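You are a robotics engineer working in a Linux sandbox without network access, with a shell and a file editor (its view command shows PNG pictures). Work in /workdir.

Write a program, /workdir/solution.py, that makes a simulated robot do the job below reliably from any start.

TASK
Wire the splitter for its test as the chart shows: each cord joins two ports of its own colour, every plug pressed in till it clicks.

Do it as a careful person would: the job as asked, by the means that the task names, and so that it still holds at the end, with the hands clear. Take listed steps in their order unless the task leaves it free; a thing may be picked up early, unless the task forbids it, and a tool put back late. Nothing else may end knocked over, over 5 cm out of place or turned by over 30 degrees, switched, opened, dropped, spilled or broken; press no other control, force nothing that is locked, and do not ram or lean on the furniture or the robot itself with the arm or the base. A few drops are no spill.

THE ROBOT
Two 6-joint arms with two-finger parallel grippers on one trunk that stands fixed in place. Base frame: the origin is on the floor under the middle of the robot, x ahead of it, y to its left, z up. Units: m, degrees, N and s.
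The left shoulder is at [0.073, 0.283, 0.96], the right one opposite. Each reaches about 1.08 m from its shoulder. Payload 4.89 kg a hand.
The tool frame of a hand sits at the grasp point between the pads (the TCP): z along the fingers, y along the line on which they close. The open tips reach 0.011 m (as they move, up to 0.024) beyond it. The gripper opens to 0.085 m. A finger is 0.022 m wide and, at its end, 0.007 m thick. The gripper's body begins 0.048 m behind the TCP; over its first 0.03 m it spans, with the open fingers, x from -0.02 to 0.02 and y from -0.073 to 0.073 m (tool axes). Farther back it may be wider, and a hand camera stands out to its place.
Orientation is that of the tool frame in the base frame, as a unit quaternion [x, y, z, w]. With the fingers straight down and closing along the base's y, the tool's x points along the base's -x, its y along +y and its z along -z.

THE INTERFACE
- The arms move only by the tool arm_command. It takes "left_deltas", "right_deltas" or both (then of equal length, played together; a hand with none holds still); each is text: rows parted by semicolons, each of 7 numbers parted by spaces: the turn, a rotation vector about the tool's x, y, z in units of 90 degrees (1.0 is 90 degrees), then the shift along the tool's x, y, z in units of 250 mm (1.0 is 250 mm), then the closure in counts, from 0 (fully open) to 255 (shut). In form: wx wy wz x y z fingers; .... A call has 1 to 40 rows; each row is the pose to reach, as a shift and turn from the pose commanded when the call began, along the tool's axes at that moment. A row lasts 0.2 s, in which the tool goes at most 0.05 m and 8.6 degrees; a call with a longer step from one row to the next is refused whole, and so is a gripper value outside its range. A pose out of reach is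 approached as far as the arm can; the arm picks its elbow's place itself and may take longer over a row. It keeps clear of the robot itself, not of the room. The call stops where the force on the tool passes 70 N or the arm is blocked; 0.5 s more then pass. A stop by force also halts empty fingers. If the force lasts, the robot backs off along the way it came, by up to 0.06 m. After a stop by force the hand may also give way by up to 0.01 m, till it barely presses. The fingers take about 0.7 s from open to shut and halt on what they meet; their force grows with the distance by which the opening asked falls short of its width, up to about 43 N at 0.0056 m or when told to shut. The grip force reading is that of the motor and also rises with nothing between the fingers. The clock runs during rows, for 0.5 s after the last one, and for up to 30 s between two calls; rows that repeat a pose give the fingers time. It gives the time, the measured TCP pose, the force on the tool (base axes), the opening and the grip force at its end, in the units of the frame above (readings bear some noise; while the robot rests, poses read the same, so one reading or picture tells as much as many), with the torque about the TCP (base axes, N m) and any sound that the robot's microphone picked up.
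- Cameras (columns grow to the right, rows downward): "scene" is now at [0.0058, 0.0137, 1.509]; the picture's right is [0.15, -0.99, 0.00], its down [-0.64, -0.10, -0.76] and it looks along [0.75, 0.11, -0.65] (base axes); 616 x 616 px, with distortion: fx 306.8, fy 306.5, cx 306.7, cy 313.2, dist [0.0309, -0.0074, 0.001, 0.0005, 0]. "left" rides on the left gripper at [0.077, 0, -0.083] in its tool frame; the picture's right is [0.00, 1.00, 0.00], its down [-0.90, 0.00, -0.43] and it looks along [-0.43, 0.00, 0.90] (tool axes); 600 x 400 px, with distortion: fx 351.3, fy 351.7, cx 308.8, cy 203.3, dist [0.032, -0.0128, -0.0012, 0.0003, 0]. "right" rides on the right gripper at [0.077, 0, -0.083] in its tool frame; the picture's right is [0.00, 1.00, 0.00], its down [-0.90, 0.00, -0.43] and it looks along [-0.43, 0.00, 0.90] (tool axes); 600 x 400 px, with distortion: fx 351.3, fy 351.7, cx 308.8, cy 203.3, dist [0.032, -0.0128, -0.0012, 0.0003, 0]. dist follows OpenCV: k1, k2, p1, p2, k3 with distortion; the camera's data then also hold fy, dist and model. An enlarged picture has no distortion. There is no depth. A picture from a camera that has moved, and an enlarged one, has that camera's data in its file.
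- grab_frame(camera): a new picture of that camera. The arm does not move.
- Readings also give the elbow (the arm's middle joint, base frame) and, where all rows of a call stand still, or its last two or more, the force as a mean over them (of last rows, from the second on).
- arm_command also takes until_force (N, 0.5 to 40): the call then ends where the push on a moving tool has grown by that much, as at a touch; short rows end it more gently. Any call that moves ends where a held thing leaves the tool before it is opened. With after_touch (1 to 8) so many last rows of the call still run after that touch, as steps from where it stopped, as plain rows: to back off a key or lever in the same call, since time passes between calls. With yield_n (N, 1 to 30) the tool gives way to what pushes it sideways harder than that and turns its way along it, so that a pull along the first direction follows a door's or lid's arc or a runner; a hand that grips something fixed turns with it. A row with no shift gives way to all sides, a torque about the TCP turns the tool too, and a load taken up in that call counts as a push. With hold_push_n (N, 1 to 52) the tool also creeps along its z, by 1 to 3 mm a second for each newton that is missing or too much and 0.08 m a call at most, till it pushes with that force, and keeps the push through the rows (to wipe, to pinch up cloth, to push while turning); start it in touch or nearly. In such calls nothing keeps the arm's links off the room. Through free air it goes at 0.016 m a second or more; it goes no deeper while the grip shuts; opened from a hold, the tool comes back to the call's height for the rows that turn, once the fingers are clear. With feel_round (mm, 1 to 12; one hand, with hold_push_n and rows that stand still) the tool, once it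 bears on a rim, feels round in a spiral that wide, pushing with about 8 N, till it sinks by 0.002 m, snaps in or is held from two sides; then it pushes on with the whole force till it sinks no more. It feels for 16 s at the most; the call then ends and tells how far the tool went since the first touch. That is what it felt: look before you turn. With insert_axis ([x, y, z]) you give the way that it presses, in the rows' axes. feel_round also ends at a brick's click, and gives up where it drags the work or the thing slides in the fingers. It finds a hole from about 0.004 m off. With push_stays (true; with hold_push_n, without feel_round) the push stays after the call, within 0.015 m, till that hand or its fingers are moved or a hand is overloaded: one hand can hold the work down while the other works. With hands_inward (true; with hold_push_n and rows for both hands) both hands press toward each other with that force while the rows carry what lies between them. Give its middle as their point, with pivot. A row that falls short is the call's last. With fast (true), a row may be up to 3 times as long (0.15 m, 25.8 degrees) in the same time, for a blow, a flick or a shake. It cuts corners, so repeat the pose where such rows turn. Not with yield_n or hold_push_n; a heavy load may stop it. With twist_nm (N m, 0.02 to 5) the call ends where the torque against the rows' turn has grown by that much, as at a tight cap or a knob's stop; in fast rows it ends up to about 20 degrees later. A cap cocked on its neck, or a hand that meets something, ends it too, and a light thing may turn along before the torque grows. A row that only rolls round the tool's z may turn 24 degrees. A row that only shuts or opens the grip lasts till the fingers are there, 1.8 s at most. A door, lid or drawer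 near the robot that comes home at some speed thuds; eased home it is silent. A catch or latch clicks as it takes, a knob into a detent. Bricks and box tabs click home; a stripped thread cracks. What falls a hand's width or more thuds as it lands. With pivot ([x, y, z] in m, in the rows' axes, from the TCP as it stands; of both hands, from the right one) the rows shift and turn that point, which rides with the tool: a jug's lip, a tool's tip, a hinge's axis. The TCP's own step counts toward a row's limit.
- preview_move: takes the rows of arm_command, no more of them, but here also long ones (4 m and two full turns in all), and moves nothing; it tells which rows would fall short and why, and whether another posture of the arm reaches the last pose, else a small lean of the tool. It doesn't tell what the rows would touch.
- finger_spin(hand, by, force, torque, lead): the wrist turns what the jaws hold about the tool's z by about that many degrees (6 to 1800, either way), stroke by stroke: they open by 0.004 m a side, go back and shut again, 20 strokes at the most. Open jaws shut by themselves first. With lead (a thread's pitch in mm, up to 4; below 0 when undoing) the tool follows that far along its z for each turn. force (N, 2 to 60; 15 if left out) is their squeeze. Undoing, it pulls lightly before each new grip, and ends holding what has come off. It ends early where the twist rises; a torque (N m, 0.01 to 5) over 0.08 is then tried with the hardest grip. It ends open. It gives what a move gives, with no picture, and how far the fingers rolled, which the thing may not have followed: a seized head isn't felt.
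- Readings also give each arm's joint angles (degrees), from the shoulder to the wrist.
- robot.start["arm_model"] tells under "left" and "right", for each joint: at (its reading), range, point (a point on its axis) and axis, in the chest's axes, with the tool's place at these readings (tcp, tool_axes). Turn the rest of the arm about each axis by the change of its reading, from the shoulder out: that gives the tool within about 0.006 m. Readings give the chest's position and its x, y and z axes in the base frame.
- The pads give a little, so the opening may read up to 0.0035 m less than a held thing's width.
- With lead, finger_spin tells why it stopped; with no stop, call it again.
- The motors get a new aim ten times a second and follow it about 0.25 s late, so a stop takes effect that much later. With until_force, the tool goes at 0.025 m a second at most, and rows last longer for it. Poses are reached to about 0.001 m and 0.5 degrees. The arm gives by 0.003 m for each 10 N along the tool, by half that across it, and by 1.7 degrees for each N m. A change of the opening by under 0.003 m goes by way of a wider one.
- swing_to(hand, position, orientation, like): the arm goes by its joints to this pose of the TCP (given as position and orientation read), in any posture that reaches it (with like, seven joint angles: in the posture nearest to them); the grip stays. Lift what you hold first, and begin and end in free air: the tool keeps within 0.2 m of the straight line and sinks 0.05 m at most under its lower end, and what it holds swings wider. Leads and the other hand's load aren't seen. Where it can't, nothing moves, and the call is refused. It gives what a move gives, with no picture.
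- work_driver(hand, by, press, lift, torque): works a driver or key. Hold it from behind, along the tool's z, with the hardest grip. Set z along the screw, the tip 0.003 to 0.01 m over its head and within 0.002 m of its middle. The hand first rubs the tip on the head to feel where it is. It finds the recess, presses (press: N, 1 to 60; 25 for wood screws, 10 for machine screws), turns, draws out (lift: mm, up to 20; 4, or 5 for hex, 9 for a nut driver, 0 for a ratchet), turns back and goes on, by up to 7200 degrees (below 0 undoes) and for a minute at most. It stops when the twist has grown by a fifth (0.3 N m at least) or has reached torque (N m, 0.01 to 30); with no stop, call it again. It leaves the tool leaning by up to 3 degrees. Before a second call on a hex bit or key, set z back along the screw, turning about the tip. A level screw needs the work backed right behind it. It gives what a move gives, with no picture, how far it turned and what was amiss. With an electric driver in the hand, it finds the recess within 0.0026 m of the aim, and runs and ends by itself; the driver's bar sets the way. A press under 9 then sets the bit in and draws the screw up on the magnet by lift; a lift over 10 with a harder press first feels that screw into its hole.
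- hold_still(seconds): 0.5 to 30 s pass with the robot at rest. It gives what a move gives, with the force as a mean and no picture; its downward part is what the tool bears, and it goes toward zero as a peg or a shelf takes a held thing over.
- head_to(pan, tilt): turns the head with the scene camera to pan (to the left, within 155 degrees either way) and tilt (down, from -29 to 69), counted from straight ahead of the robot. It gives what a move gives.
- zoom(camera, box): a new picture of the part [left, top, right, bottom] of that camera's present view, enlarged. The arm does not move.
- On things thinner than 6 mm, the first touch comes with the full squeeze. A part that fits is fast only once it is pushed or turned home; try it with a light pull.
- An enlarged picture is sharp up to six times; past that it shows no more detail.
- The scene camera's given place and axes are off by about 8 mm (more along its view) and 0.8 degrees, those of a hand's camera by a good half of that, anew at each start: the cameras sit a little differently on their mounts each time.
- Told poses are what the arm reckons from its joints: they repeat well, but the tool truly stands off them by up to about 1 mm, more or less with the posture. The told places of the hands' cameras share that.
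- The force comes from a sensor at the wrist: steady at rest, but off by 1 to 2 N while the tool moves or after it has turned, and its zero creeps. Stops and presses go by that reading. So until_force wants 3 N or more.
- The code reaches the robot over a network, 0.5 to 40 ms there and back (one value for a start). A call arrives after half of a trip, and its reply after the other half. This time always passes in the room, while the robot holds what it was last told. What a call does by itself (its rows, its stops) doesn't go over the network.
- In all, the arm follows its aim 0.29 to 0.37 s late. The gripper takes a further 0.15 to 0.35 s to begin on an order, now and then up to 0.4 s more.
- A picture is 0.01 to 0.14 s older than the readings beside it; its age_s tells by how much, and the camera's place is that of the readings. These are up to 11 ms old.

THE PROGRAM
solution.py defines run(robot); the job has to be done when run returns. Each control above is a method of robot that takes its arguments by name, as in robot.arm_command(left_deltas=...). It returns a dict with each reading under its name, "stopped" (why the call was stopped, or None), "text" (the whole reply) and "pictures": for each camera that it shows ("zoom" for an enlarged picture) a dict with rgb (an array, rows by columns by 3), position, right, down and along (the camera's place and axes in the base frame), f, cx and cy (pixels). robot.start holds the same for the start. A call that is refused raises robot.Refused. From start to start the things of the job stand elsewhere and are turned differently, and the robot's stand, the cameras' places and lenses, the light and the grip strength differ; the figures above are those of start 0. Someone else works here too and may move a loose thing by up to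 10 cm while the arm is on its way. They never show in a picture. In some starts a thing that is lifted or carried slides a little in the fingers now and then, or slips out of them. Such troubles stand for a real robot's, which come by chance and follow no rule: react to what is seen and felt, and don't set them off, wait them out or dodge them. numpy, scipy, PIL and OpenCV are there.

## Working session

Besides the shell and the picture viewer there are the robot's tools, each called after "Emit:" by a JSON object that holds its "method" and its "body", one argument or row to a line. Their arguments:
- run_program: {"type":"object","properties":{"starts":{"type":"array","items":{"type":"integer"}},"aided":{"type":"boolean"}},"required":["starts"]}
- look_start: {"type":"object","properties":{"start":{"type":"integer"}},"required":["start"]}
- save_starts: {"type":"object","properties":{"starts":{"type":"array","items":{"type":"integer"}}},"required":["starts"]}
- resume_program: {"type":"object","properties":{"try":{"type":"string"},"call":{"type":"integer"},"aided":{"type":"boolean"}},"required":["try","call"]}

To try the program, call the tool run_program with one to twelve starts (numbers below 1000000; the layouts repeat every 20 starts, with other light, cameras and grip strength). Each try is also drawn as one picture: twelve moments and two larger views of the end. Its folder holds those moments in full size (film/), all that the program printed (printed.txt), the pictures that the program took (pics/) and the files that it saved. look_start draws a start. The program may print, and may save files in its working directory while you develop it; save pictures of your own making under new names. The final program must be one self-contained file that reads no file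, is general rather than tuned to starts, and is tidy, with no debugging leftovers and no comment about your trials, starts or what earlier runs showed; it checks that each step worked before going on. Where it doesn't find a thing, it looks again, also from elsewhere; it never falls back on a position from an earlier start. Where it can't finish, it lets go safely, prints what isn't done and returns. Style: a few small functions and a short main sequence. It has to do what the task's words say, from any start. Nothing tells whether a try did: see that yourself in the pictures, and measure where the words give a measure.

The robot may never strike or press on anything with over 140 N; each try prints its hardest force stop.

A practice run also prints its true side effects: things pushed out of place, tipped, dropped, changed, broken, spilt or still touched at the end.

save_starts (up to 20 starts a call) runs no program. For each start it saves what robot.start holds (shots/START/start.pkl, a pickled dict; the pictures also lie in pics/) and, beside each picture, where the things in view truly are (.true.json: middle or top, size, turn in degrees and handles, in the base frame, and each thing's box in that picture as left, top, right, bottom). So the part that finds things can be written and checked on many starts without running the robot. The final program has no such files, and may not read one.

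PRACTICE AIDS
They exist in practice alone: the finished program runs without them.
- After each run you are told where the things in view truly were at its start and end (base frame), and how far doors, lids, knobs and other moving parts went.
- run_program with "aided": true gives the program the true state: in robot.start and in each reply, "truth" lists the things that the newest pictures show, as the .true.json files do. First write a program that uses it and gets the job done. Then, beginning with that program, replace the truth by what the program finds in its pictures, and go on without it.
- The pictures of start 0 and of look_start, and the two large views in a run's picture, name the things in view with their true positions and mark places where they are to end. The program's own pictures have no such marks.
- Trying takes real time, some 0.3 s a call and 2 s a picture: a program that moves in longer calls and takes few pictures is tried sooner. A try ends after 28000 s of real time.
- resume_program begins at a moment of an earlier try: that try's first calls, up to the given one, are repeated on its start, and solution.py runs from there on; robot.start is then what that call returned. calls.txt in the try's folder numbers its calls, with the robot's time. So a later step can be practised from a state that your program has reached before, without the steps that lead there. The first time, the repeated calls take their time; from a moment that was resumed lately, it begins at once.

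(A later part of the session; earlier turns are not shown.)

```bash
cd /workdir && cat dev/see.py
```

```text
TABLE_Z, BOX_TOP, MOUTH_Z = 0.740, 0.7885, 0.802
MOUTH = np.array([0.0087, 0.0104])
NARROW, WIDE, BOOT = 0.0084, 0.0100, 0.045
CORD_LENGTH, STEP = 0.42, 0.005
PANELS = {"splitter": (0.1025, 0.167), "meter": (0.1025, 0.154), "source": (0.1025, 0.1065)}
Port = namedtuple("Port", "box colour x y")
PORTS = {"IN A": Port("splitter", "yellow", 0.022, 0.064), "IN B": Port("splitter", "yellow", -0.026, 0.064),
         "OUT 1": Port("splitter", "blue", 0.022, -0.014), "OUT 2": Port("splitter", "orange", 0.022, -0.060),
         "OUT 3": Port("splitter", "green", -0.026, -0.014), "OUT 4": Port("splitter", "brown", -0.026, -0.060),
         "CH 1": Port("meter", "blue", 0.022, 0.056), "CH 2": Port("meter", "orange", 0.022, 0.010),
         "CH 3": Port("meter", "green", -0.026, 0.056), "CH 4": Port("meter", "brown", -0.026, 0.010),
         "1310": Port("source", "yellow", 0.022, -0.024), "1550": Port("source", "yellow", -0.026, -0.024)}
HUES = {"yellow": (46, 14), "green": (130, 40), "blue": (226, 35), "orange": (19, 15), "brown": (21, 15)}
BODIES = {"meter": "orange", "source": "blue"}


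def alike(colour, other):
    return abs(HUES[colour][0] - HUES[other][0]) < 5


class View:
    """A picture, white-balanced, with its camera's pose corrected by the camera's mounting error."""

    def __init__(self, picture, mount=np.eye(4), grey=np.full(3, 100.0)):
        self.told = frame(picture["position"], picture["along"], np.asarray(picture["right"]))
        self.pose = self.told @ mount
        self.eye = self.pose[:3, 3]
        self.focal = np.array([picture["f"], picture.get("fy", picture["f"])])
        self.centre = np.array([picture["cx"], picture["cy"]])
        self.dist = picture.get("dist", np.zeros(5))
        self.rgb = (picture["rgb"] / grey).astype(np.float32)
        self.tints = {}

    def pixels(self, points):
        local = (np.asarray(points) - self.eye) @ self.pose[:3, :3]
        xy = np.clip(local[..., :2] / np.maximum(local[..., 2:], 1e-3), -1.5, 1.5)
        x, y = xy[..., :1], xy[..., 1:]
        k1, k2, p1, p2, k3 = self.dist
        r2 = x * x + y * y
        xy = xy * (1 + r2 * (k1 + r2 * (k2 + r2 * k3))) + 2 * xy * (p1 * y + p2 * x) + r2 * np.array([p2, p1])
        return xy * self.focal + self.centre

    def sample(self, image, points, outside=0.0):
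        uv = self.pixels(points)
        flat = uv.reshape(-1, 2).T[::-1]
        if image.ndim == 3:
            return np.stack([self.sample(image[..., c], points, outside) for c in range(3)], -1)
        return ndimage.map_coordinates(image, flat, order=1, cval=outside).reshape(uv.shape[:-1])

    def shows(self, points, border=0):
        uv = self.pixels(points)
        return ((uv >= border) & (uv < np.array(self.rgb.shape[1::-1]) - border)).all(-1)

    def tint(self, colour=None):
        """How much (0 to 1) each pixel has this colour, or any colour."""
        if colour not in self.tints:
            hue, saturation, value = cv2.split(cv2.cvtColor(cv2.GaussianBlur(self.rgb, (0, 0), 0.7), cv2.COLOR_RGB2HSV))
            tint = np.clip((saturation * value / (value + 0.15) - 0.17) / 0.33, 0, 1)
            if colour:
                middle, width = HUES[colour]
                tint *= np.clip((width - np.abs((hue - middle + 180) % 360 - 180)) / 4 + 0.5, 0, 1)
            self.tints[colour] = tint
        return self.tints[colour]

    def strands(self, colour):
        """The tint of thin things; NaN over broad faces of that colour and over the camera's own fingers."""
        if ("thin", colour) not in self.tints:
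            tint = self.tint(colour)
            size = int(0.014 * self.focal[0] * -self.pose[2, 2] / (self.eye[2] - MOUTH_Z))
            broad = ndimage.grey_opening(tint, size) > 0.5
            y, x = (np.indices(tint.shape) - self.centre[::-1, None, None]) / self.focal[0]
            fingers = (y > 0.13) & (np.abs(x) < np.maximum(0.2, 1.2 * y - 0.1))
            if colour == "brown" and broad.mean() > 0.005:  # the meter is in view and shows how bright orange is
                glow = cv2.GaussianBlur(self.rgb[..., 0] - self.rgb[..., 2], (0, 0), 0.7) * (tint > 0.5)
                tint = tint * np.clip((0.7 - ndimage.maximum_filter(glow, 5) / np.percentile(glow, 99.5)) / 0.15 + 0.5, 0, 1)
            self.tints["thin", colour] = np.where(broad | fingers, np.nan, tint)
        return self.tints["thin", colour]

    def drop_cords(self, colour, point):
        """Clears this colour's tint of all that is thinner than a plug at this point."""
        def disc(diameter):
            size = int(diameter * self.focal[0] / norm(point - self.eye)) // 2 * 2 + 1
            return cv2.getStructuringElement(cv2.MORPH_ELLIPSE, (size, size))

        core = cv2.erode((self.tint(colour) > 0.4).astype(np.uint8), disc(0.005))
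        self.tints[colour] *= cv2.dilate(core, disc(0.008))


def grid(pose, x_range, y_range, step):
    x, y = np.meshgrid(np.arange(x_range[0], x_range[1] + step / 2, step),
                       np.arange(y_range[0], y_range[1] + step / 2, step), indexing="ij")
    return apply(pose, np.stack([x, y, 0 * x], -1))


def level(x, y, z, yaw=0.0):
    return frame([x, y, z], UP, heading(yaw))


def table_grey(picture):
    view = View(picture, grey=np.ones(3))
    points = grid(level(0, 0, TABLE_Z), (0.62, 0.82), (-0.5, 0.5), 0.005)
    return np.median(view.sample(view.rgb, points[view.shows(points, 2)]), 0)


def box_mean(image, size, step):
    return cv2.blur(image, tuple(int(round(s / step / 2)) * 2 + 1 for s in size[::-1]))


def mouth_contrast(value, step):
    """How much darker a mouth-sized patch is than its rim."""
    inner, outer = MOUTH - 0.0015, MOUTH + 0.002
    inside = box_mean(value, inner, step)
    rim = (box_mean(value, outer, step) * outer.prod() - inside * inner.prod()) / (outer.prod() - inner.prod())
    return 1 - (inside + 0.1) / (rim + 0.1)


def spot_box(view, box, around=(0.9, 0.0), within=(0.14, 0.5)):
    """(match up to 1, pose) of a box, from the edges of its white panel and the colours of its ports."""
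    step, half = 0.001, np.add(within, 0.12)
    points = grid(level(*around, BOX_TOP), (-half[0], half[0]), (-half[1], half[1]), step)
    white = ndimage.grey_closing(view.sample(view.rgb.min(2), points), 5)
    white = np.where(view.shows(points, 1), np.log(white + 0.2), np.nan)
    own = [port for port in PORTS.values() if port.box == box]
    tints = {colour: box_mean(view.sample(view.tint(colour), points + 0.007 * UP), (0.014, 0.014), step)
             for colour in {port.colour for port in own}}
    rim = np.array([point for t in np.linspace(-0.9, 0.9, 10) for point in ((1, t), (-1, t), (t, 1), (t, -1))])

    def cells(offsets):
        return np.round(offsets / step).astype(int) @ [white.shape[1], 1]

    def match(middles, yaw, margin):
        def read(image, offsets):
            return image.ravel()[middles[:, None] + cells(offsets @ turn(UP, yaw)[:2, :2].T)]

        inside, outside = (read(white, rim * PANELS[box] / 2 + np.trunc(rim) * d) for d in (-margin, margin))
        border = np.nan_to_num(np.clip((inside - outside) / 0.4, -1, 1)).mean(1)
        ports = np.mean([np.minimum(read(tints[p.colour], np.array([[p.x, p.y]]))[:, 0] / 0.3, 1) for p in own], 0)
        return border * (0.3 + 0.7 * ports)

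    place, yaw = around, 0
    for span, pitch, turns in ((within, 0.004, np.arange(-45, 46, 3)), ((0.006, 0.006), step, np.arange(-4, 4.1, 0.5))):
        places = grid(level(*place, 0), (-span[0], span[0]), (-span[1], span[1]), pitch).reshape(-1, 3)[:, :2]
        scores = np.array([match(cells(places - points[0, 0, :2]), yaw + by, 0.0005 + pitch) for by in turns])
        best = np.nonzero(scores > scores.max() - (0.03 if pitch == step else 1e-6))
        yaw, place = yaw + np.median(turns[best[0]]), np.median(places[best[1]], 0)
    return scores.max(), level(*place, MOUTH_Z, yaw)


def beside_box(box, pose, points):
    """Distance of points from a box's outline, seen from above; negative inside."""
    over = np.abs(apply(inv(pose), points)[..., :2]) - np.array(PANELS[box]) / 2 - 0.004
    return norm(np.maximum(over, 0), axis=-1) + np.minimum(over.max(-1), 0)


def port_pose(boxes, name):
    port = PORTS[name]
    return boxes[port.box] @ level(port.x, port.y, 0)


def find_mouth(view, port, reach=0.006):
    """The middle of a port's mouth near the expected pose, on that pose's level; None if it isn't clear."""
    step, half = 0.0002, reach + 0.008
    points = grid(port, (-half, half), (-half, half), step)
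    value = view.sample(view.rgb.max(2), points)
    contrast = mouth_contrast(value, step)
    edge = int(0.008 / step)
    i, j = np.add(np.unravel_index(contrast[edge:-edge, edge:-edge].argmax(), contrast[edge:-edge, edge:-edge].shape), edge)
    if contrast[i, j] < 0.12 or not view.shows(points[i - 35:i + 36:70, j - 35:j + 36:70]).all():
        return None
    middle, pixel = [], norm(port[:3, 3] - view.eye) / view.focal[0]
    for axis, profile in enumerate((np.median(value[i - 38:i + 39, j - 15:j + 16], 1),
                                    np.median(value[i - 12:i + 13, j - 38:j + 39], 0))):
        sides = []
        for outward in (profile[38::-1], profile[38:]):
            rim = int(MOUTH[axis] / 2 / step)
            dark, top = np.median(outward[:rim - 5]), rim - 5 + outward[rim - 5:rim + 7].argmax()
            bar = dark + 0.4 * (outward[top] - dark)
            k = top - np.argmax(outward[top::-1] < bar)
            sides.append(step * (k + (bar - outward[k]) / max(outward[k + 1] - outward[k], 1e-6)))
        if not -max(0.0012, 3 * pixel) < sum(sides) - MOUTH[axis] < 0.0008:
            return None
        middle.append((sides[1] - sides[0]) / 2)
    return points[i, j] + port[:3, :2] @ middle


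def small_motion(six):
    pose = np.eye(4)
    pose[:3, :3] = Rotation.from_rotvec(six[3:]).as_matrix()
    pose[:3, 3] = six[:3]
    return pose


def adjust(views, boxes, reach):
    """Fits both cameras' mounts and the boxes' poses to the mouths seen in (hand, view) pairs.

    Gives the mounts, the poses and, for each mouth that agrees, the hand that saw it.
    """
    sightings = [(hand, view, name, find_mouth(view, port_pose(boxes, name), reach))
                 for hand, view in views for name in PORTS if view.shows(port_pose(boxes, name)[:3, 3])]
    sightings = [s for s in sightings if s[3] is not None]
    if not sightings:
        return dict.fromkeys(SIDE, np.eye(4)), boxes, []
    told = np.array([view.told for _, view, _, _ in sightings])
    seen = np.array([apply(inv(view.pose), point) for _, view, _, point in sightings])
    spread = np.r_[np.tile([0.004] * 3 + [0.008] * 3, 2), np.tile([0.02, 0.02, 0.1], len(boxes)), 0.001]

    def unpack(v):
        mounts = {hand: small_motion(v[6 * k:6 * k + 6]) for k, hand in enumerate(SIDE)}
        moves = v[12:-1].reshape(-1, 3)
        return mounts, {box: boxes[box] @ small_motion([x, y, v[-1], 0, 0, yaw]) for box, (x, y, yaw) in zip(boxes, moves)}

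    def errors(v):
        mounts, moved = unpack(v)
        places = {name: port_pose(moved, name)[:, 3] for name in PORTS}
        cameras = told @ np.array([mounts[s[0]] for s in sightings])
        local = np.einsum("nij,nj->ni", inv(cameras), [places[s[2]] for s in sightings])
        return np.r_[(local[:, :2] - seen[:, :2] * local[:, 2:3] / seen[:, 2:]).ravel() / 0.0003, v / spread]

    fit = least_squares(errors, 0 * spread, x_scale=spread, loss="cauchy", f_scale=reach / 0.0015)
    good = np.hypot(*fit.fun[:2 * len(sightings)].reshape(-1, 2).T) < 3
    return *unpack(fit.x), [s[0] for s, ok in zip(sightings, good) if ok]


def block(wide, narrow, front, rear):
    return np.array(list(itertools.product((-narrow / 2, narrow / 2), (-wide / 2, wide / 2), (front, rear))))


def cone(*rings):
    return np.array([radius * heading(a) + s * UP for s, radius in rings for a in range(0, 360, 30)])


PLUG_PARTS = [block(0.0091, 0.0074, 0, 0.0093), block(WIDE, NARROW, 0.0093, 0.0268), cone((0.0268, 0.0034), (0.0445, 0.002))]
CORD_STUB = cone((0.043, 0.003), (0.06, 0.003))


def likeness(view, colour, noses, axes):
    """How well (up to 1) plugs with these nose points and rearward axes match the picture."""
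    rays = noses - view.eye
    rays /= norm(rays, axis=-1, keepdims=True)
    across = np.cross(axes, rays)
    sine = np.maximum(norm(across, axis=-1, keepdims=True), 0.3)
    across, overhang = across / sine, 4.5 * np.sqrt(1 - np.minimum(sine, 1) ** 2) / sine

    def tint(along, aside, lead=0):
        points = [noses + (axes * (s + lead) + across * t) / 1000 for s in along for t in aside]
        return view.sample(view.tint(colour), np.array(points)).mean(0)

    nose, body, boot = tint((2, 6), (-2.5, 2.5)), tint((10, 15, 20, 25), (-3, 3)), tint((31, 36, 41, 46), (0,))
    ahead = tint((-2.5, -5), (-2.5, 2.5), -overhang[..., :1])
    flanks = tint((3, 13, 23), (-9, 9)) + tint((33, 38, 43), (-5, 5), overhang[..., :1])
    return (nose + body) * 0.4 + boot * 0.2 - 0.3 * ahead - 0.35 * flanks


def brightness(view, colour, plug):
    """Red of a plug's body over the grey around it: it tells orange from brown."""
    patch = grid(level(*apply(plug, [0, 0, 0.015])), (-0.025, 0.025), (-0.025, 0.025), 0.002)
    grey = view.sample(view.rgb, patch)[view.shows(patch) & (view.sample(view.tint(), patch) < 0.1)]
    body = grid(frame(plug[:3, 3], UP, plug[:3, 2]), (0.003, 0.025), (-0.002, 0.002), 0.001) + 0.004 * UP
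    return np.percentile(view.sample(view.rgb[..., 0], body), 70) / np.percentile(grey[:, 0], 65)


def spot_plugs(view, colour, points):
    """(likeness, pose) of the plugs of this colour that lie level with their middle near the points."""
    offsets = np.array([[0, 0, 0]] + [0.0025 * heading(a) for a in range(0, 360, 60)])
    points = points[view.sample(view.tint(colour), points) > 0.6]
    points = points[view.sample(view.tint(colour), points + offsets[:, None]).mean(0) > 0.7]
    if not len(points):
        return []
    axes = heading(np.arange(0, 360, 6))
    noses = points[:, None] - 0.014 * axes
    scores = likeness(view, colour, noses, np.broadcast_to(axes, noses.shape))
    found = []
    while scores.max() > 0.5:
        i, j = np.unravel_index(scores.argmax(), scores.shape)
        plug = frame(noses[i, j], axes[j], np.cross(UP, axes[j]))
        if colour not in ("orange", "brown") or (brightness(view, colour, plug) > 1.75) == (colour == "orange"):
            found.append((scores[i, j], plug))
        local = apply(inv(plug), points)
        scores[(np.abs(local[:, 0]) < 0.007) & (np.abs(local[:, 2] - 0.018) < 0.024)] = 0
    return found


def outline(view, plug):
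    """Points of the plug's silhouette (in the plug's frame) with their outward normals in the picture."""
    solids = [apply(plug, part) for part in PLUG_PARTS + [CORD_STUB]]
    flat = [view.pixels(solid).astype(np.float32) for solid in solids]
    hulls = [cv2.convexHull(f, returnPoints=False)[:, 0] for f in flat]
    points, normals = [], []
    for k, part in enumerate(PLUG_PARTS):
        for a, b in zip(hulls[k], np.roll(hulls[k], -1)):
            count = int(norm(part[a] - part[b]) / 0.0012)
            normal = unit((flat[k][b] - flat[k][a])[::-1] * [1, -1] + 1e-9)
            for t in (np.arange(count) + 0.5) / max(count, 1):
                at = tuple(map(float, flat[k][a] + t * (flat[k][b] - flat[k][a])))
                if all(cv2.pointPolygonTest(f[h], at, True) < -2 for n, (f, h) in enumerate(zip(flat, hulls)) if n != k):
                    points.append(part[a] + t * (part[b] - part[a]))
                    normals.append(normal)
    return np.reshape(points, (-1, 3)), np.reshape(normals, (-1, 2))


def edges(view, colour, plug, reach):
    """Silhouette points, their normals, the colour edges found near them (pixels) and metres per pixel."""
    points, normals = outline(view, plug)
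    scale = norm(plug[:3, 3] - view.eye) / view.focal[0]
    shifts = np.linspace(-reach, reach, 41)
    spots = view.pixels(apply(plug, points))[:, None] + normals[:, None] * shifts[:, None] / scale
    half = normals[:, None] * max(0.0004 / scale, 1.5)
    inside, outside = (ndimage.map_coordinates(view.tint(colour), np.moveaxis(spots + d, -1, 0)[::-1], order=1, mode="nearest")
                       for d in (-half, half))
    drop = np.maximum(inside - outside, 0)
    best = (drop * np.exp(-0.5 * (shifts / reach) ** 2)).argmax(1)
    weight = drop ** 2 * (np.abs(shifts - shifts[best, None]) < 2.5 * norm(half[:1]) * scale) + 1e-9
    found = (spots * weight[..., None]).sum(1) / weight.sum(1)[:, None]
    clear = drop.max(1, initial=0) > 0.35
    return points[clear], normals[clear], found[clear], scale, len(points)


def fit_plug(views, colour, guess, spread):
    """Pose of a plug from its silhouettes, and the share of the silhouette that agrees.

    spread: how far off the guess may be (m along, degrees about its axes).
    """
    middle = level(0, 0, 0.016)
    spread = np.r_[spread[:3], np.radians(spread[3:]), np.full(3 * len(views), 0.0003)]
    v = 0 * spread

    def placed(v, k=None):
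        pose = guess @ middle @ small_motion(v[:6]) @ inv(middle)
        return pose if k is None else shifted(pose, v[6 + 3 * k:9 + 3 * k])

    def misses(v):
        return np.concatenate([((view.pixels(apply(placed(v, k), points)) - found) * normals).sum(1) * scale
                               for k, (view, (points, normals, found, scale, _)) in enumerate(zip(views, seen))])

    for reach in (0.004, 0.003, 0.002, 0.0012, 0.0008):
        seen = [edges(view, colour, placed(v, k), reach) for k, view in enumerate(views)]
        for _ in range(3):
            miss = misses(v)
            slopes = np.array([misses(v + d) - miss for d in np.diag(spread * 0.01)]).T * 100
            weights = 1 / (0.0005 ** 2 * (1 + (miss / (0.3 * reach)) ** 2) ** 2)
            normal = (slopes.T * weights) @ slopes + np.eye(len(v))
            v = v - spread * np.linalg.solve(normal, (slopes.T * weights) @ miss + v / spread)
    return placed(v), (np.abs(misses(v)) < 0.0005).sum() / max(sum(s[4] for s in seen), 20)


def best_fit(views, colour, guesses, spread):
    """The best fit from any of the guesses; the first is preferred."""
    fits = [fit_plug(views, colour, guess, np.array(spread)) for guess in guesses]
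    return max(fits, key=lambda fit: fit[1] + 0.05 * (fit is fits[0]))


def fit_held(views, colour, plug, normal):
    """Fits a plug that may have slid and turned between pads with this normal."""
    slides = grid(frame([0, 0, 0], normal, plug[:3, 2]), (-0.008, 0.008), (-0.008, 0.008), 0.001).reshape(-1, 3)
    guesses = []
    for degrees in range(-28, 29, 4):
        turned = swung(plug, middle_of(plug), normal, degrees)
        noses, axes = turned[:3, 3] + slides, np.broadcast_to(turned[:3, 2], slides.shape)
        scores = sum(likeness(view, colour, noses, axes) for view in views) - 10 * norm(slides, axis=1) - abs(degrees) / 400
        guesses.append((scores.max(), shifted(turned, slides[scores.argmax()])))
    guesses = [guess for _, guess in sorted(guesses, key=lambda g: -g[0])[:2]]
    across = np.abs(plug[:3, :3].T @ normal)
    return best_fit(views, colour, [plug] + guesses, np.r_[0.002 - 0.001 * across, 2 + 0.5 * across])


def middle_of(plug):
    return apply(plug, [0, 0, 0.018])


def floor_of(point):
    """The height of the surface over which a thing at this point lies."""
    return TABLE_Z if point[2] < BOX_TOP else BOX_TOP


def box_distance(boxes, points):
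    return np.min([beside_box(box, pose, points) for box, pose in boxes.items()], 0)


def behind_box(boxes, eye, points):
    """Whether a box hides these points from the eye."""
    depth = BOX_TOP - points[..., 2:]
    crossing = points + (eye - points) * depth / (eye[2] - points[..., 2:])
    return (depth[..., 0] > 0) & (box_distance(boxes, crossing) < -0.002)


def presence(views, boxes, colour, points):
    """How surely (0 to 1) a cord or plug of this colour is at the points, by the views that can tell."""
    votes = np.array([np.where(view.shows(points) & ~behind_box(boxes, view.eye, points),
                               view.sample(view.strands(colour), points), np.nan) for view in views])
    return np.nansum(votes, 0) / np.maximum(np.isfinite(votes).sum(0) + 0.2, 2.5)


def fixture(boxes, colour, points):
    """Whether points are in the table or a box, or on a port or a box's rim of a like colour."""
    height = points[..., 2]
    fixed = (height < TABLE_Z) | (height < BOX_TOP) & (box_distance(boxes, points) < 0)
    for box in (box for box, tint in BODIES.items() if alike(tint, colour)):
        fixed |= (np.abs(beside_box(box, boxes[box], points) + 0.002) < 0.006) & (height < BOX_TOP + 0.005)
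    for name in (name for name, port in PORTS.items() if alike(port.colour, colour)):
        fixed |= norm(points - port_pose(boxes, name)[:3, 3] + 0.009 * UP, axis=-1) < 0.015
    return fixed


def trace_cord(views, boxes, colour, plug, length):
    """Points along a plug's cord, from its boot on, for as far as the views show it (a beam search in space)."""
    bends = np.array([[0, 0]] + [size * heading(a)[:2] for size, count in ((0.17, 6), (0.35, 12), (0.6, 14))
                                 for a in np.arange(count) * 360 / count])
    paths, scores = apply(plug, np.outer([BOOT - STEP, BOOT], UP))[None], np.zeros(1)
    best = (0, paths[0])
    for _ in range(int(length / STEP)):
        ahead = (paths[:, -1] - paths[:, -2]) / STEP
        aside = np.cross(ahead, np.eye(3)[np.abs(ahead).argmin(1)])
        aside /= norm(aside, axis=1, keepdims=True)
        ways = ahead[:, None] + bends @ np.stack([aside, np.cross(ahead, aside)], 1)
        points = paths[:, -1:] + STEP * ways / norm(ways, axis=2, keepdims=True)
        gain = presence(views, boxes, colour, points) * ~fixture(boxes, colour, points) - 0.45
        totals, points = (scores[:, None] + gain - 0.8 * (bends ** 2).sum(1)).ravel(), points.reshape(-1, 3)
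        order = np.argsort(-totals)
        order = order[np.sort(np.unique(np.round(points[order] / 0.002), axis=0, return_index=True)[1])][:120]
        paths = np.concatenate([paths[order // len(bends)], points[order, None]], 1)
        scores = totals[order] - (norm(paths[:, :-4] - paths[:, -1:], axis=2) < STEP).any(1)
        best = max(best, (scores.max(), paths[scores.argmax()]), key=lambda b: b[0])
        if scores.max() < best[0] - 5:
            break
    return best[1][1:]


def clutter(views, boxes, colour, point, along):
    """The share of the fingers' room, from this point up, that holds more than one cord or plug of this colour."""
    room = grid(frame(point, UP, along), (-0.012, 0.012), (-0.016, 0.016), 0.001)
    room = room + np.arange(0, 0.022, 0.003)[:, None, None, None] * UP
    taken = [(presence(views, boxes, other, room) > 0.72) & (np.abs(np.arange(-16, 17)) > 8 * alike(other, colour))
             for other in HUES if other != "brown"]
    return np.any(taken, (0, 1)).mean()
```

```bash
cd /workdir && sed -n 1,440p dev/job.py
```

```text
CHART = [("1310", "IN A"), ("CH 1", "OUT 1"), ("CH 2", "OUT 2"), ("CH 4", "OUT 4"), ("CH 3", "OUT 3"), ("1550", "IN B")]
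OTHER_END = {a: b for ends in CHART for a, b in (ends, ends[::-1])}
OPEN, AJAR, SLACK, SHUT = 170, 200, 215, 255
SEAT_DEPTH = 0.0087
HANGING = 1.18  # the height of a held plug at which the far one hangs clear of the table
NOSE, REAR = 0.0, 0.028  # how far behind a plug's tip the fingers take it from the table
LOW, HIGH = 0.0025, 0.004  # the fingertips' height over the table: where it is bare, and where cords lie flat on it
FLIP = np.diag([-1.0, -1.0, 1.0, 1.0])
Grasp = namedtuple("Grasp", "cost hand pose lean end")


class Trouble(Exception):
    """A step didn't work."""


class BoxLost(Trouble):
    """A box may not be where it was."""


def pointing_down(x, y, z, yaw=180):
    return frame([x, y, z], -UP, heading(yaw))


def looking(target, distance, yaw, pitch):
    """Tool pose whose camera looks at the target, leaning by pitch from the vertical."""
    along = np.sin(np.radians(pitch)) * heading(yaw) - np.cos(np.radians(pitch)) * UP
    pose = frame([0, 0, 0], turn(heading(yaw + 90), CAMERA_TILT - pitch) @ -UP, -heading(yaw))
    return shifted(pose, target - distance * along - pose[:3, :3] @ CAMERA_AT)


def parked(hand):
    return pointing_down(0.55, 0.40 * SIDE[hand], 1.0)


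def lookouts(side):
    return [pointing_down(0.67, 0.19 * side, 1.0),
            looking(np.array([0.76, 0.08 * side, TABLE_Z]), 0.33, -30 * side, 35),
            looking(np.array([0.84, 0.2 * side, TABLE_Z]), 0.33, 0, 25),
            looking(np.array([0.72, 0.36 * side, TABLE_Z]), 0.33, 20 * side, 20)]


class Cell:
    """The robot, with what has been learnt about its cameras and the work."""

    def __init__(self, robot):
        self.robot, self.state = robot, robot.start
        self.closure = dict.fromkeys(SIDE, AJAR)
        self.mounts = dict.fromkeys(SIDE, np.eye(4))
        self.lenses = {hand: (View(robot.start["pictures"][hand]), self.pose(hand)) for hand in SIDE}
        self.head = View(robot.start["pictures"]["scene"])
        self.grey, self.boxes, self.chart = {}, {}, None
        self.held = {}  # hand: pose of the plug in its tool frame
        self.trail = None  # a point on the table that the held cord leads to
        self.awkward = []  # places where taking a plug has been tried
        self.seated, self.heard = set(), set()

    def pose(self, hand):
        pose = np.eye(4)
        pose[:3, :3] = Rotation.from_quat(self.state[hand + "_orientation"]).as_matrix()
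        pose[:3, 3] = self.state[hand + "_position"]
        return pose

    def plug(self, hand):
        return self.pose(hand) @ self.held[hand]

    def rows(self, hand, poses):
        steps = inv(self.pose(hand)) @ np.array(poses)
        rows = np.c_[Rotation.from_matrix(steps[:, :3, :3]).as_rotvec(degrees=True) / 90, steps[:, :3, 3] / 0.25]
        return "; ".join(" ".join(f"{v:.5f}" for v in row) + f" {self.closure[hand]}" for row in rows)

    def play(self, routes, **options):
        """Plays each hand's poses; tells why it stopped early, if it did."""
        count = max(map(len, routes.values()))
        for first in range(0, count, 40):
            deltas = {hand + "_deltas": self.rows(hand, [route[min(k, len(route) - 1)] for k in range(count)[first:first + 40]])
                      for hand, route in routes.items()}
            try:
                self.state = self.robot.arm_command(**deltas, **options)
            except self.robot.Refused as refusal:
                raise Trouble(f"a move was refused: {refusal}")
            self.heard |= {sound for sound in ("snap", "pop") if sound in str(self.state.get("heard"))}
            if self.state["stopped"]:
                return self.state["stopped"]
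        return None

    def route(self, hand, goals, step):
        poses = [self.pose(hand)]
        for goal in goals:
            leg = path(hand, poses[-1], goal, step)
            if leg is None:
                raise Trouble(f"the {hand} hand has no way to its goal")
            poses += leg
        return poses[1:]

    def kept_apart(self, routes):
        """The routes, played together or else one after the other, so that the arms don't meet."""
        for waiting in (None, *routes):
            timed = {hand: [self.pose(hand)] * len(routes.get(OTHER[hand], ())) * (hand == waiting) + route
                     for hand, route in routes.items()}
            left, right = ([arm_balls(hand, pose) for pose in [self.pose(hand)] + timed.get(hand, [])] for hand in SIDE)
            gaps = [gap(left[min(k, len(left) - 1)], right[min(k, len(right) - 1)]) for k in range(max(len(left), len(right)))]
            if min(gaps) > min(gaps[0] - 0.003, 0.003 if len(routes) == 1 else 0.03):
                return timed
        raise Trouble("the arms are in each other's way")

    def move(self, hand, *goals, other=None, step=0.04):
        """Moves a hand through the goals, and the other hand to its goal."""
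        targets = {hand: goals} if other is None else {hand: goals, OTHER[hand]: [other]}
        stop = self.play(self.kept_apart({name: self.route(name, goals, step) for name, goals in targets.items()}))
        if stop or norm(self.pose(hand)[:3, 3] - goals[-1][:3, 3]) > 0.012:
            raise Trouble(stop or f"the {hand} hand fell short of its goal")

    def feel(self, hand, *goals, force=6, slack=0.003):
        """Moves slowly and stops at a touch, which may only come within slack of the last goal."""
        self.play({hand: self.route(hand, goals, 0.005)}, until_force=force)
        if norm(self.pose(hand)[:3, 3] - goals[-1][:3, 3]) > slack:
            raise Trouble(f"something is in the way of the {hand} hand")

    def fingers(self, hand, closure):
        self.closure[hand] = closure
        if closure != SHUT:
            self.held.pop(hand, None)
        self.play({hand: [self.pose(hand)]})
        return self.state[hand + "_opening"]

    def picture(self, hand):
        picture = self.robot.grab_frame(camera=hand)["pictures"][hand]
        if hand not in self.grey:
            self.grey[hand] = table_grey(picture)
        return picture

    def view(self, hand, picture=None):
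        picture = picture or self.picture(hand)
        return View(picture, self.mounts[hand], self.grey[hand])

    def close_up(self, hand, point, radius):
        """An enlarged view of the space within this radius of a point."""
        lens, tool = self.lenses[hand]
        point = apply(tool @ inv(self.pose(hand)), point)
        size = np.array(lens.rgb.shape[1::-1])
        half = np.clip(radius * lens.focal[0] / norm(point - lens.eye) / size[1], 1 / 12, 1 / 2) * size
        middle = np.clip(lens.pixels(point), half, size - half)
        box = [int(v) for v in np.r_[middle - half, middle + half]]
        return self.view(hand, self.robot.zoom(camera=hand, box=box)["pictures"]["zoom"])

    def head_view(self, points):
        """An enlarged view of these points through the head's camera."""
        uv = np.clip(self.head.pixels(points).reshape(-1, 2), 0, self.head.rgb.shape[1::-1])
        picture = self.robot.zoom(camera="scene", box=[int(v) for v in np.r_[uv.min(0), uv.max(0)]])["pictures"]["zoom"]
        return View(picture, grey=table_grey(picture))


def clearance(cell, hand, pose):
    """Least distance of an arm from the boxes, their ports and plugs, the chart and (the fingers aside) the table."""
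    arm = arm_balls(hand, pose)
    balls = np.vstack([arm, placed_balls(pose, FINGER_BALLS)])
    above = np.maximum(balls[:, 2] - BOX_TOP, 0)
    boxes = min((np.hypot(np.maximum(beside_box(box, place, balls[:, :3]), 0), above) - balls[:, 3]).min()
                for box, place in cell.boxes.items())
    posts = [[*(port_pose(cell.boxes, name)[:3, 3] + height * UP), 0.008] for name in PORTS
             for height in ((-0.006, 0.006, 0.018, 0.03, 0.042) if name in cell.seated else (-0.006,))]
    chart = cell.chart + 0.15 * (balls[:, 2] - TABLE_Z) - balls[:, 0] - balls[:, 3]
    return min(boxes, gap(balls, np.array(posts)), chart.min(), (arm[:, 2] - arm[:, 3]).min() - TABLE_Z)


def passable(cell, hand, stops, other=None, room=0.015):
    """Whether a hand can go through these poses, clear of its joints' stops, the work and the other arm."""
    other = arm_balls(OTHER[hand], parked(OTHER[hand]) if other is None else other)
    if any(joint_margin(hand, pose) < 2 for pose in stops[1:]):
        return False
    legs = [path(hand, start, goal, 0.05, 15) for start, goal in zip(stops, stops[1:])]
    return all(legs) and all(joint_margin(hand, pose) > 0 and gap(arm_balls(hand, pose), other) > 0.01
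                             and clearance(cell, hand, pose) > room for pose in itertools.chain(*legs))


def go_to_one(cell, hand, poses):
    """Moves a hand to the first of these poses that it can get to; tells whether there was one."""
    pose = next((p for p in poses if passable(cell, hand, [cell.pose(hand), p], cell.pose(OTHER[hand]))), None)
    if pose is not None:
        cell.move(hand, pose)
    return pose is not None


def find_boxes(cell):
    """Finds the three boxes from one viewpoint after another; gives the pictures."""
    pictures, found = [], dict.fromkeys(PANELS, (0, None))
    for y, distance, pitch in ((0.18, 0.33, 35), (0.24, 0.30, 45), (0.2, 0.38, 25)):
        poses = [looking(np.array([0.9, y * side, MOUTH_Z]), distance, 0, pitch) for side in SIDE.values()]
        cell.move("left", poses[0], other=poses[1])
        for hand in SIDE:
            pictures.append((hand, cell.picture(hand)))
            for box in PANELS:
                found[box] = max(found[box], spot_box(cell.view(*pictures[-1]), box), key=lambda f: f[0])
        if min(match for match, _ in found.values()) > 0.75:
            break
    if min(match for match, _ in found.values()) < 0.6:
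        raise Trouble("the three boxes weren't found")
    cell.boxes = {box: pose for box, (_, pose) in found.items()}
    return pictures


def tour(cell, hand, outer, distance):
    """Pictures of the ports on this hand's side, taken from all round."""
    cell.move(OTHER[hand], parked(OTHER[hand]))
    target, pictures = (cell.boxes["splitter"] + port_pose(cell.boxes, outer))[:3, 3] / 2, []
    target[1] = max(target[1] * SIDE[hand], 0.05) * SIDE[hand]
    for yaw, pitch in ((45, 30), (25, 50), (0, 25), (-20, 52), (-45, 30), (-75, 35)):
        pose = looking(target, distance, yaw * SIDE[hand], pitch)
        if joint_margin(hand, pose) > 3:
            cell.move(hand, pose)
            pictures.append((hand, cell.picture(hand)))
    return pictures


def calibrate(cell):
    """Measures the boxes and the cameras' mounts from the ports, seen from several sides."""
    cell.move("left", lookouts(1)[0], other=lookouts(-1)[0])
    for hand in SIDE:
        cell.picture(hand)
    for distance in (0.23, 0.21, 0.25):
        pictures = find_boxes(cell) + tour(cell, "left", "1310", distance) + tour(cell, "right", "CH 2", distance)
        for reach in (0.012, 0.004, 0.002):
            cell.mounts, cell.boxes, seen = adjust([(shot[0], cell.view(*shot)) for shot in pictures], cell.boxes, reach)
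        cell.chart = np.median([pose[0, 3] for pose in cell.boxes.values()]) + 0.073
        if min(map(seen.count, SIDE)) >= 15:
            return
        cell.move("right", parked("right"))
    raise Trouble("the ports couldn't be measured")


def track_box(cell, view, box):
    """Follows a box that has been moved; tells whether the view shows it."""
    match, pose = spot_box(view, box, cell.boxes[box][:2, 3], (0.11, 0.11))
    moved = norm(pose[:2, 3] - cell.boxes[box][:2, 3]) > 0.004 or angle_between(pose, cell.boxes[box]) > 2.5
    if moved and match > 0.65:
        cell.boxes[box] = pose
    return match > (0.65 if moved else 0.4)


def resting_places(cell):
    """Points all over the table and the boxes, at the height of the middle of a plug that lies there."""
    points = grid(level(0, 0, WIDE / 2), (0.56, 1.0), (-0.6, 0.6), 0.0015)
    outside = box_distance(cell.boxes, points)
    return (points + np.where(outside < 0, BOX_TOP, TABLE_Z)[..., None] * UP)[np.abs(outside) > 0.003]


def sight_plugs(cell, view, colour, points):
    """(likeness, pose) of the plugs that a view shows, leaving out ports, seated plugs and places behind boxes."""
    posts = np.array([port_pose(cell.boxes, name)[:3, 3] + height * UP for name, port in PORTS.items() if alike(port.colour, colour)
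                      for height in ((-0.008, 0.005, 0.018) if name in cell.seated else (-0.008,))])
    for score, plug in spot_plugs(view, colour, points):
        apart = norm(np.cross(posts - view.eye, unit(view.eye - middle_of(plug))), axis=1).min()
        if apart > 0.013 and not behind_box(cell.boxes, view.eye, middle_of(plug)):
            yield score, plug


def find_plugs(cell, colour, count):
    """The loose plugs of a colour, best match first; looks from elsewhere till there are enough."""
    points, sightings = resting_places(cell), []
    for left, right, bar in zip(lookouts(1), lookouts(-1), (0.85, 0.8, 0.72, 0.55)):
        cell.move("left", left, other=right)
        for view in map(cell.view, SIDE):
            sightings += [(*sighting, view) for sighting in sight_plugs(cell, view, colour, points)]
        ranked, plugs = [], []
        for score, plug, view in sightings:
            confirmed = any(other is not view and norm(middle_of(p) - middle_of(plug)) < 0.006 for _, p, other in sightings)
            ranked.append((score - (0 if confirmed else 0.35 if box_distance(cell.boxes, middle_of(plug)) < 0.01 else 0.03), plug))
        for score, plug in sorted(ranked, key=lambda s: -s[0]):
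            if score > bar and all(norm(middle_of(plug) - middle_of(p)) > 0.014 for p in plugs):
                plugs.append(plug)
        if len(plugs) >= count:
            break
    return plugs[:count]


def survey(cell, back, front):
    """Views from all sides of the space between two points."""
    views = []
    for hand, side in SIDE.items():
        cell.move(OTHER[hand], parked(OTHER[hand]))
        for share, yaw, pitch in ((1, -90, 45), (0.5, -90, 60), (0, -60, 60), (0.5, -25, 58), (0.8, 0, 20)):
            target = back + share * (front - back)
            if go_to_one(cell, hand, [looking(target, distance, yaw * side, pitch) for distance in (0.36, 0.31, 0.42)]):
                views.append(cell.view(hand))
    cell.move("right", parked("right"))
    return views


def seat_of(cell, name):
    """The pose of a plug that is seated in this port."""
    return shifted(port_pose(cell.boxes, name), -SEAT_DEPTH * UP)


def follow_cord(cell, name):
    """Views of the cord that is seated in this port, and points along it from there on."""
    seat = seat_of(cell, name)
    views = survey(cell, apply(seat, 0.065 * UP), np.array([0.76, 0.7 * seat[1, 3], TABLE_Z + 0.02]))
    return views, trace_cord(views, cell.boxes, PORTS[name].colour, seat, CORD_LENGTH + 0.035)


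def far_plug(trace, plugs):
    """The plug into whose boot a traced cord runs, or None. A trace of the wrong length has changed cords on its way."""
    for k in range(int((CORD_LENGTH - 0.03) / STEP), len(trace) - 3):
        for plug in plugs:
            if (norm(trace[[k, k + 3]] - apply(plug, np.outer([BOOT, BOOT - 3 * STEP], UP)), axis=1) < 0.0075).all():
                return plug
    return None


def plugs_for(cell, name):
    """The loose plugs that may go into this port. Cords of one colour are told apart by following them."""
    colour = PORTS[name].colour
    free = [other for other, port in PORTS.items() if port.colour == colour and other not in cell.seated]
    plugs = find_plugs(cell, colour, len(free))
    if set(free) - {name, OTHER_END[name]}:
        begun = [port for port in [name] + free if OTHER_END[port] in cell.seated]
        if begun:
            own = far_plug(follow_cord(cell, OTHER_END[begun[0]])[1], plugs)
            return [plug for plug in plugs if own is not None and (plug is own) == (begun[0] == name)]
    return plugs


def top_grasps(cell, hand, point, along, lift, leans, pitches=(0,)):
    """The grasps from above on a thing at this point, closing across this direction, the tips lift or more off its floor."""
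    floor, along = floor_of(point), unit(along * [1, 1, 0])
    tip, across, grasps = np.r_[point[:2], floor], np.cross(UP, along), []
    for way, lean, pitch in itertools.product((-1, 1), leans, pitches):
        pose = swung(swung(frame(tip + TIP * UP, -UP, way * along), tip, along, lean), tip, across, pitch)
        pose = shifted(pose, max(lift, point[2] - floor - 0.004, 0.0005 + np.abs(pose[2, :2]) @ [0.011, 0.015]) * UP)
        margin = min(joint_margin(hand, pose), joint_margin(hand, shifted(pose, 0.12 * UP)))
        for aside in (0, 0.0025, -0.0025) if margin > 2 else ():
            moved = shifted(pose, aside * across)
            room = min(clearance(cell, hand, shifted(moved, rise * UP)) for rise in (0, 0.02))
            if room > 0.0003:
                cost = (abs(lean) + abs(pitch)) / 15 + abs(aside) * 200 - min(margin, 15) / 30 - min(room, 0.004) * 200
                grasps.append(Grasp(cost + 0.1 * way + 500 * lift, hand, moved, lean, None))
                break
    return grasps


def rear_hold(lean, s=0.017):
    """The tool's pose in a plug's frame when it holds the body across its wide side, leaning off the cord."""
    pose = frame([0, 0, 0], turn([0, 1, 0], -lean) @ -UP, heading(180))
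    return shifted(pose, s * UP - pose[:3, :3] @ [0.005, 0, TIP])


def nose_hold(edge):
    """The tool's pose in a plug's frame when it holds the nose across its narrow side, up to this edge."""
    return frame([0, 0.005 - TIP, edge - 0.011], heading(90), -UP)


def squarely(width, end):
    """Whether the fingers' opening shows a grip across the nose's narrow side or the rear's wide side."""
    return 0.0068 < width < NARROW + 0.00055 if end == NOSE else abs(width - WIDE) < 0.0008


def lean_for(cell, hand, name):
    """The least lean with which this hand reaches a port, or None."""
    for lean in (30, 36, 42):
        pose = port_pose(cell.boxes, name) @ rear_hold(lean)
        if min(joint_margin(hand, shifted(pose, rise * UP)) for rise in (-0.015, 0.1)) > 2:
            return lean
    return None


def plug_grasps(cell, name, plug, lifts):
    """Grasps on a lying plug that lead to this port. They keep off the corners, where the fingers would jam.

    A plug taken by its nose is pressed in by the other hand, one taken by its rear by the same hand.
    lifts: for each end that may be taken, how high the fingertips have to stay.
    """
    grasps = []
    for hand, (end, lift) in itertools.product(SIDE, lifts.items()):
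        lean = lean_for(cell, OTHER[hand] if end == NOSE else hand, name)
        for grasp in top_grasps(cell, hand, apply(plug, end * UP), plug[:3, 2], lift, (0, 8, -8, 15, -15)) if lean else ():
            roll = np.degrees(np.arccos(min(abs(grasp.pose[:3, 1] @ plug[:3, 0]), 1)))
            margin = 50 - roll if end == NOSE else roll - 50
            if margin > 6:
                grasps.append(grasp._replace(cost=grasp.cost + max(28 - margin, 0) / 8 + lean / 6, end=end))
    return grasps


def choose_grasp(cell, name, plugs):
    """(plug, grasp) for the plug that can best be taken, however it is rolled, or None."""
    options = [(grasp.cost / 2 + 30 * grasp.end + 0.4 * SIDE[grasp.hand] * plug[1, 2], plug, grasp)
               for plug in plugs if all(norm(middle_of(plug) - place) > 0.01 for place in cell.awkward) for roll in (0, 90)
               for grasp in plug_grasps(cell, name, swung(plug, plug[:3, 3], plug[:3, 2], roll), {NOSE: LOW, REAR: LOW})]
    return min(options, key=lambda option: option[0])[1:] if options else None


def study_plug(cell, hand, colour, plug, views):
    """Adds a close view of a lying plug and measures the plug anew, with its roll."""
    views.append(cell.close_up(hand, middle_of(plug), 0.04))
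    around = grid(level(*middle_of(plug)), (-0.012, 0.012), (-0.012, 0.012), 0.001).reshape(-1, 3)
    rear = unit(plug[:3, 2] * [1, 1, 0])
    spotted = [p for _, p in spot_plugs(views[-1], colour, around) if p[:3, 2] @ rear > 0.7]
    plug, _ = best_fit(views, colour, [plug] + spotted[:1], [0.002, 0.002, 0.002, 4, 4, 3])
    rolled = [swung(plug, plug[:3, 3], plug[:3, 2], roll) for roll in range(0, 180, 30)]
    plug, share = best_fit(views, colour, rolled, [0.001, 0.001, 0.001, 3, 3, 12])
    if share < 0.4:
        raise Trouble(f"the {colour} plug isn't where it was seen")
    return plug


def approach(cell, grasp, colour, plug):
    """Brings a hand over a lying plug, measuring it from three sides; gives its pose and how its ends can be taken."""
    hand, views, along = grasp.hand, [], unit(grasp.pose[:3, 0] * [1, 1, 0])
    cell.closure[hand] = AJAR
    cell.move(hand, shifted(grasp.pose, 0.15 * UP), other=parked(OTHER[hand]))
    for leans, pitches in (((30, 18, 0), (0, -15)), ((-30, -18, 0), (22, 12, 0))):
        above = frame(middle_of(plug) + 0.11 * UP - 0.02 * along, -UP, along)
        if go_to_one(cell, hand, [swung(swung(above, plug[:3, 3], np.cross(UP, along), pitch), plug[:3, 3], along, lean)
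                                  for lean in leans for pitch in pitches]):
            plug = study_plug(cell, hand, colour, plug, views)
    cell.move(hand, shifted(grasp.pose, 0.1 * UP))
    plug, lifts = study_plug(cell, hand, colour, plug, views), {}
    for end, (lift, height) in itertools.product((NOSE, REAR), ((HIGH, 0.0065), (LOW, 0.002))):
        point = apply(plug, end * UP)
        if clutter(views, cell.boxes, colour, np.r_[point[:2], floor_of(point) + height], plug[:3, 2]) < 0.02:
            lifts[end] = lift
    return plug, lifts


def grip(cell, grasp, plug):
    """Lowers a hand and shuts it on a plug; if the grip isn't square, opens it again. Gives the width felt."""
    hand = grasp.hand
    cell.move(hand, shifted(backed(grasp.pose, 0.017), 0.035 * UP))
    cell.feel(hand, backed(grasp.pose, 0.017), grasp.pose, force=4)
    width = cell.fingers(hand, SHUT)
    if squarely(width, grasp.end):
        seen = inv(cell.pose(hand)) @ plug
        held = frame(seen[:3, 3] * [1, 0, 1], seen[:3, 2] * [1, 0, 1], heading(90))
        cell.held[hand] = swung(held, held[:3, 3], held[:3, 2], 0 if grasp.end == NOSE else 90)
    else:
        cell.fingers(hand, AJAR)
        cell.move(hand, backed(grasp.pose, 0.017), shifted(backed(grasp.pose, 0.017), 0.035 * UP), step=0.02)
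    return width


def pick_up(cell, name, plug, grasp):
```

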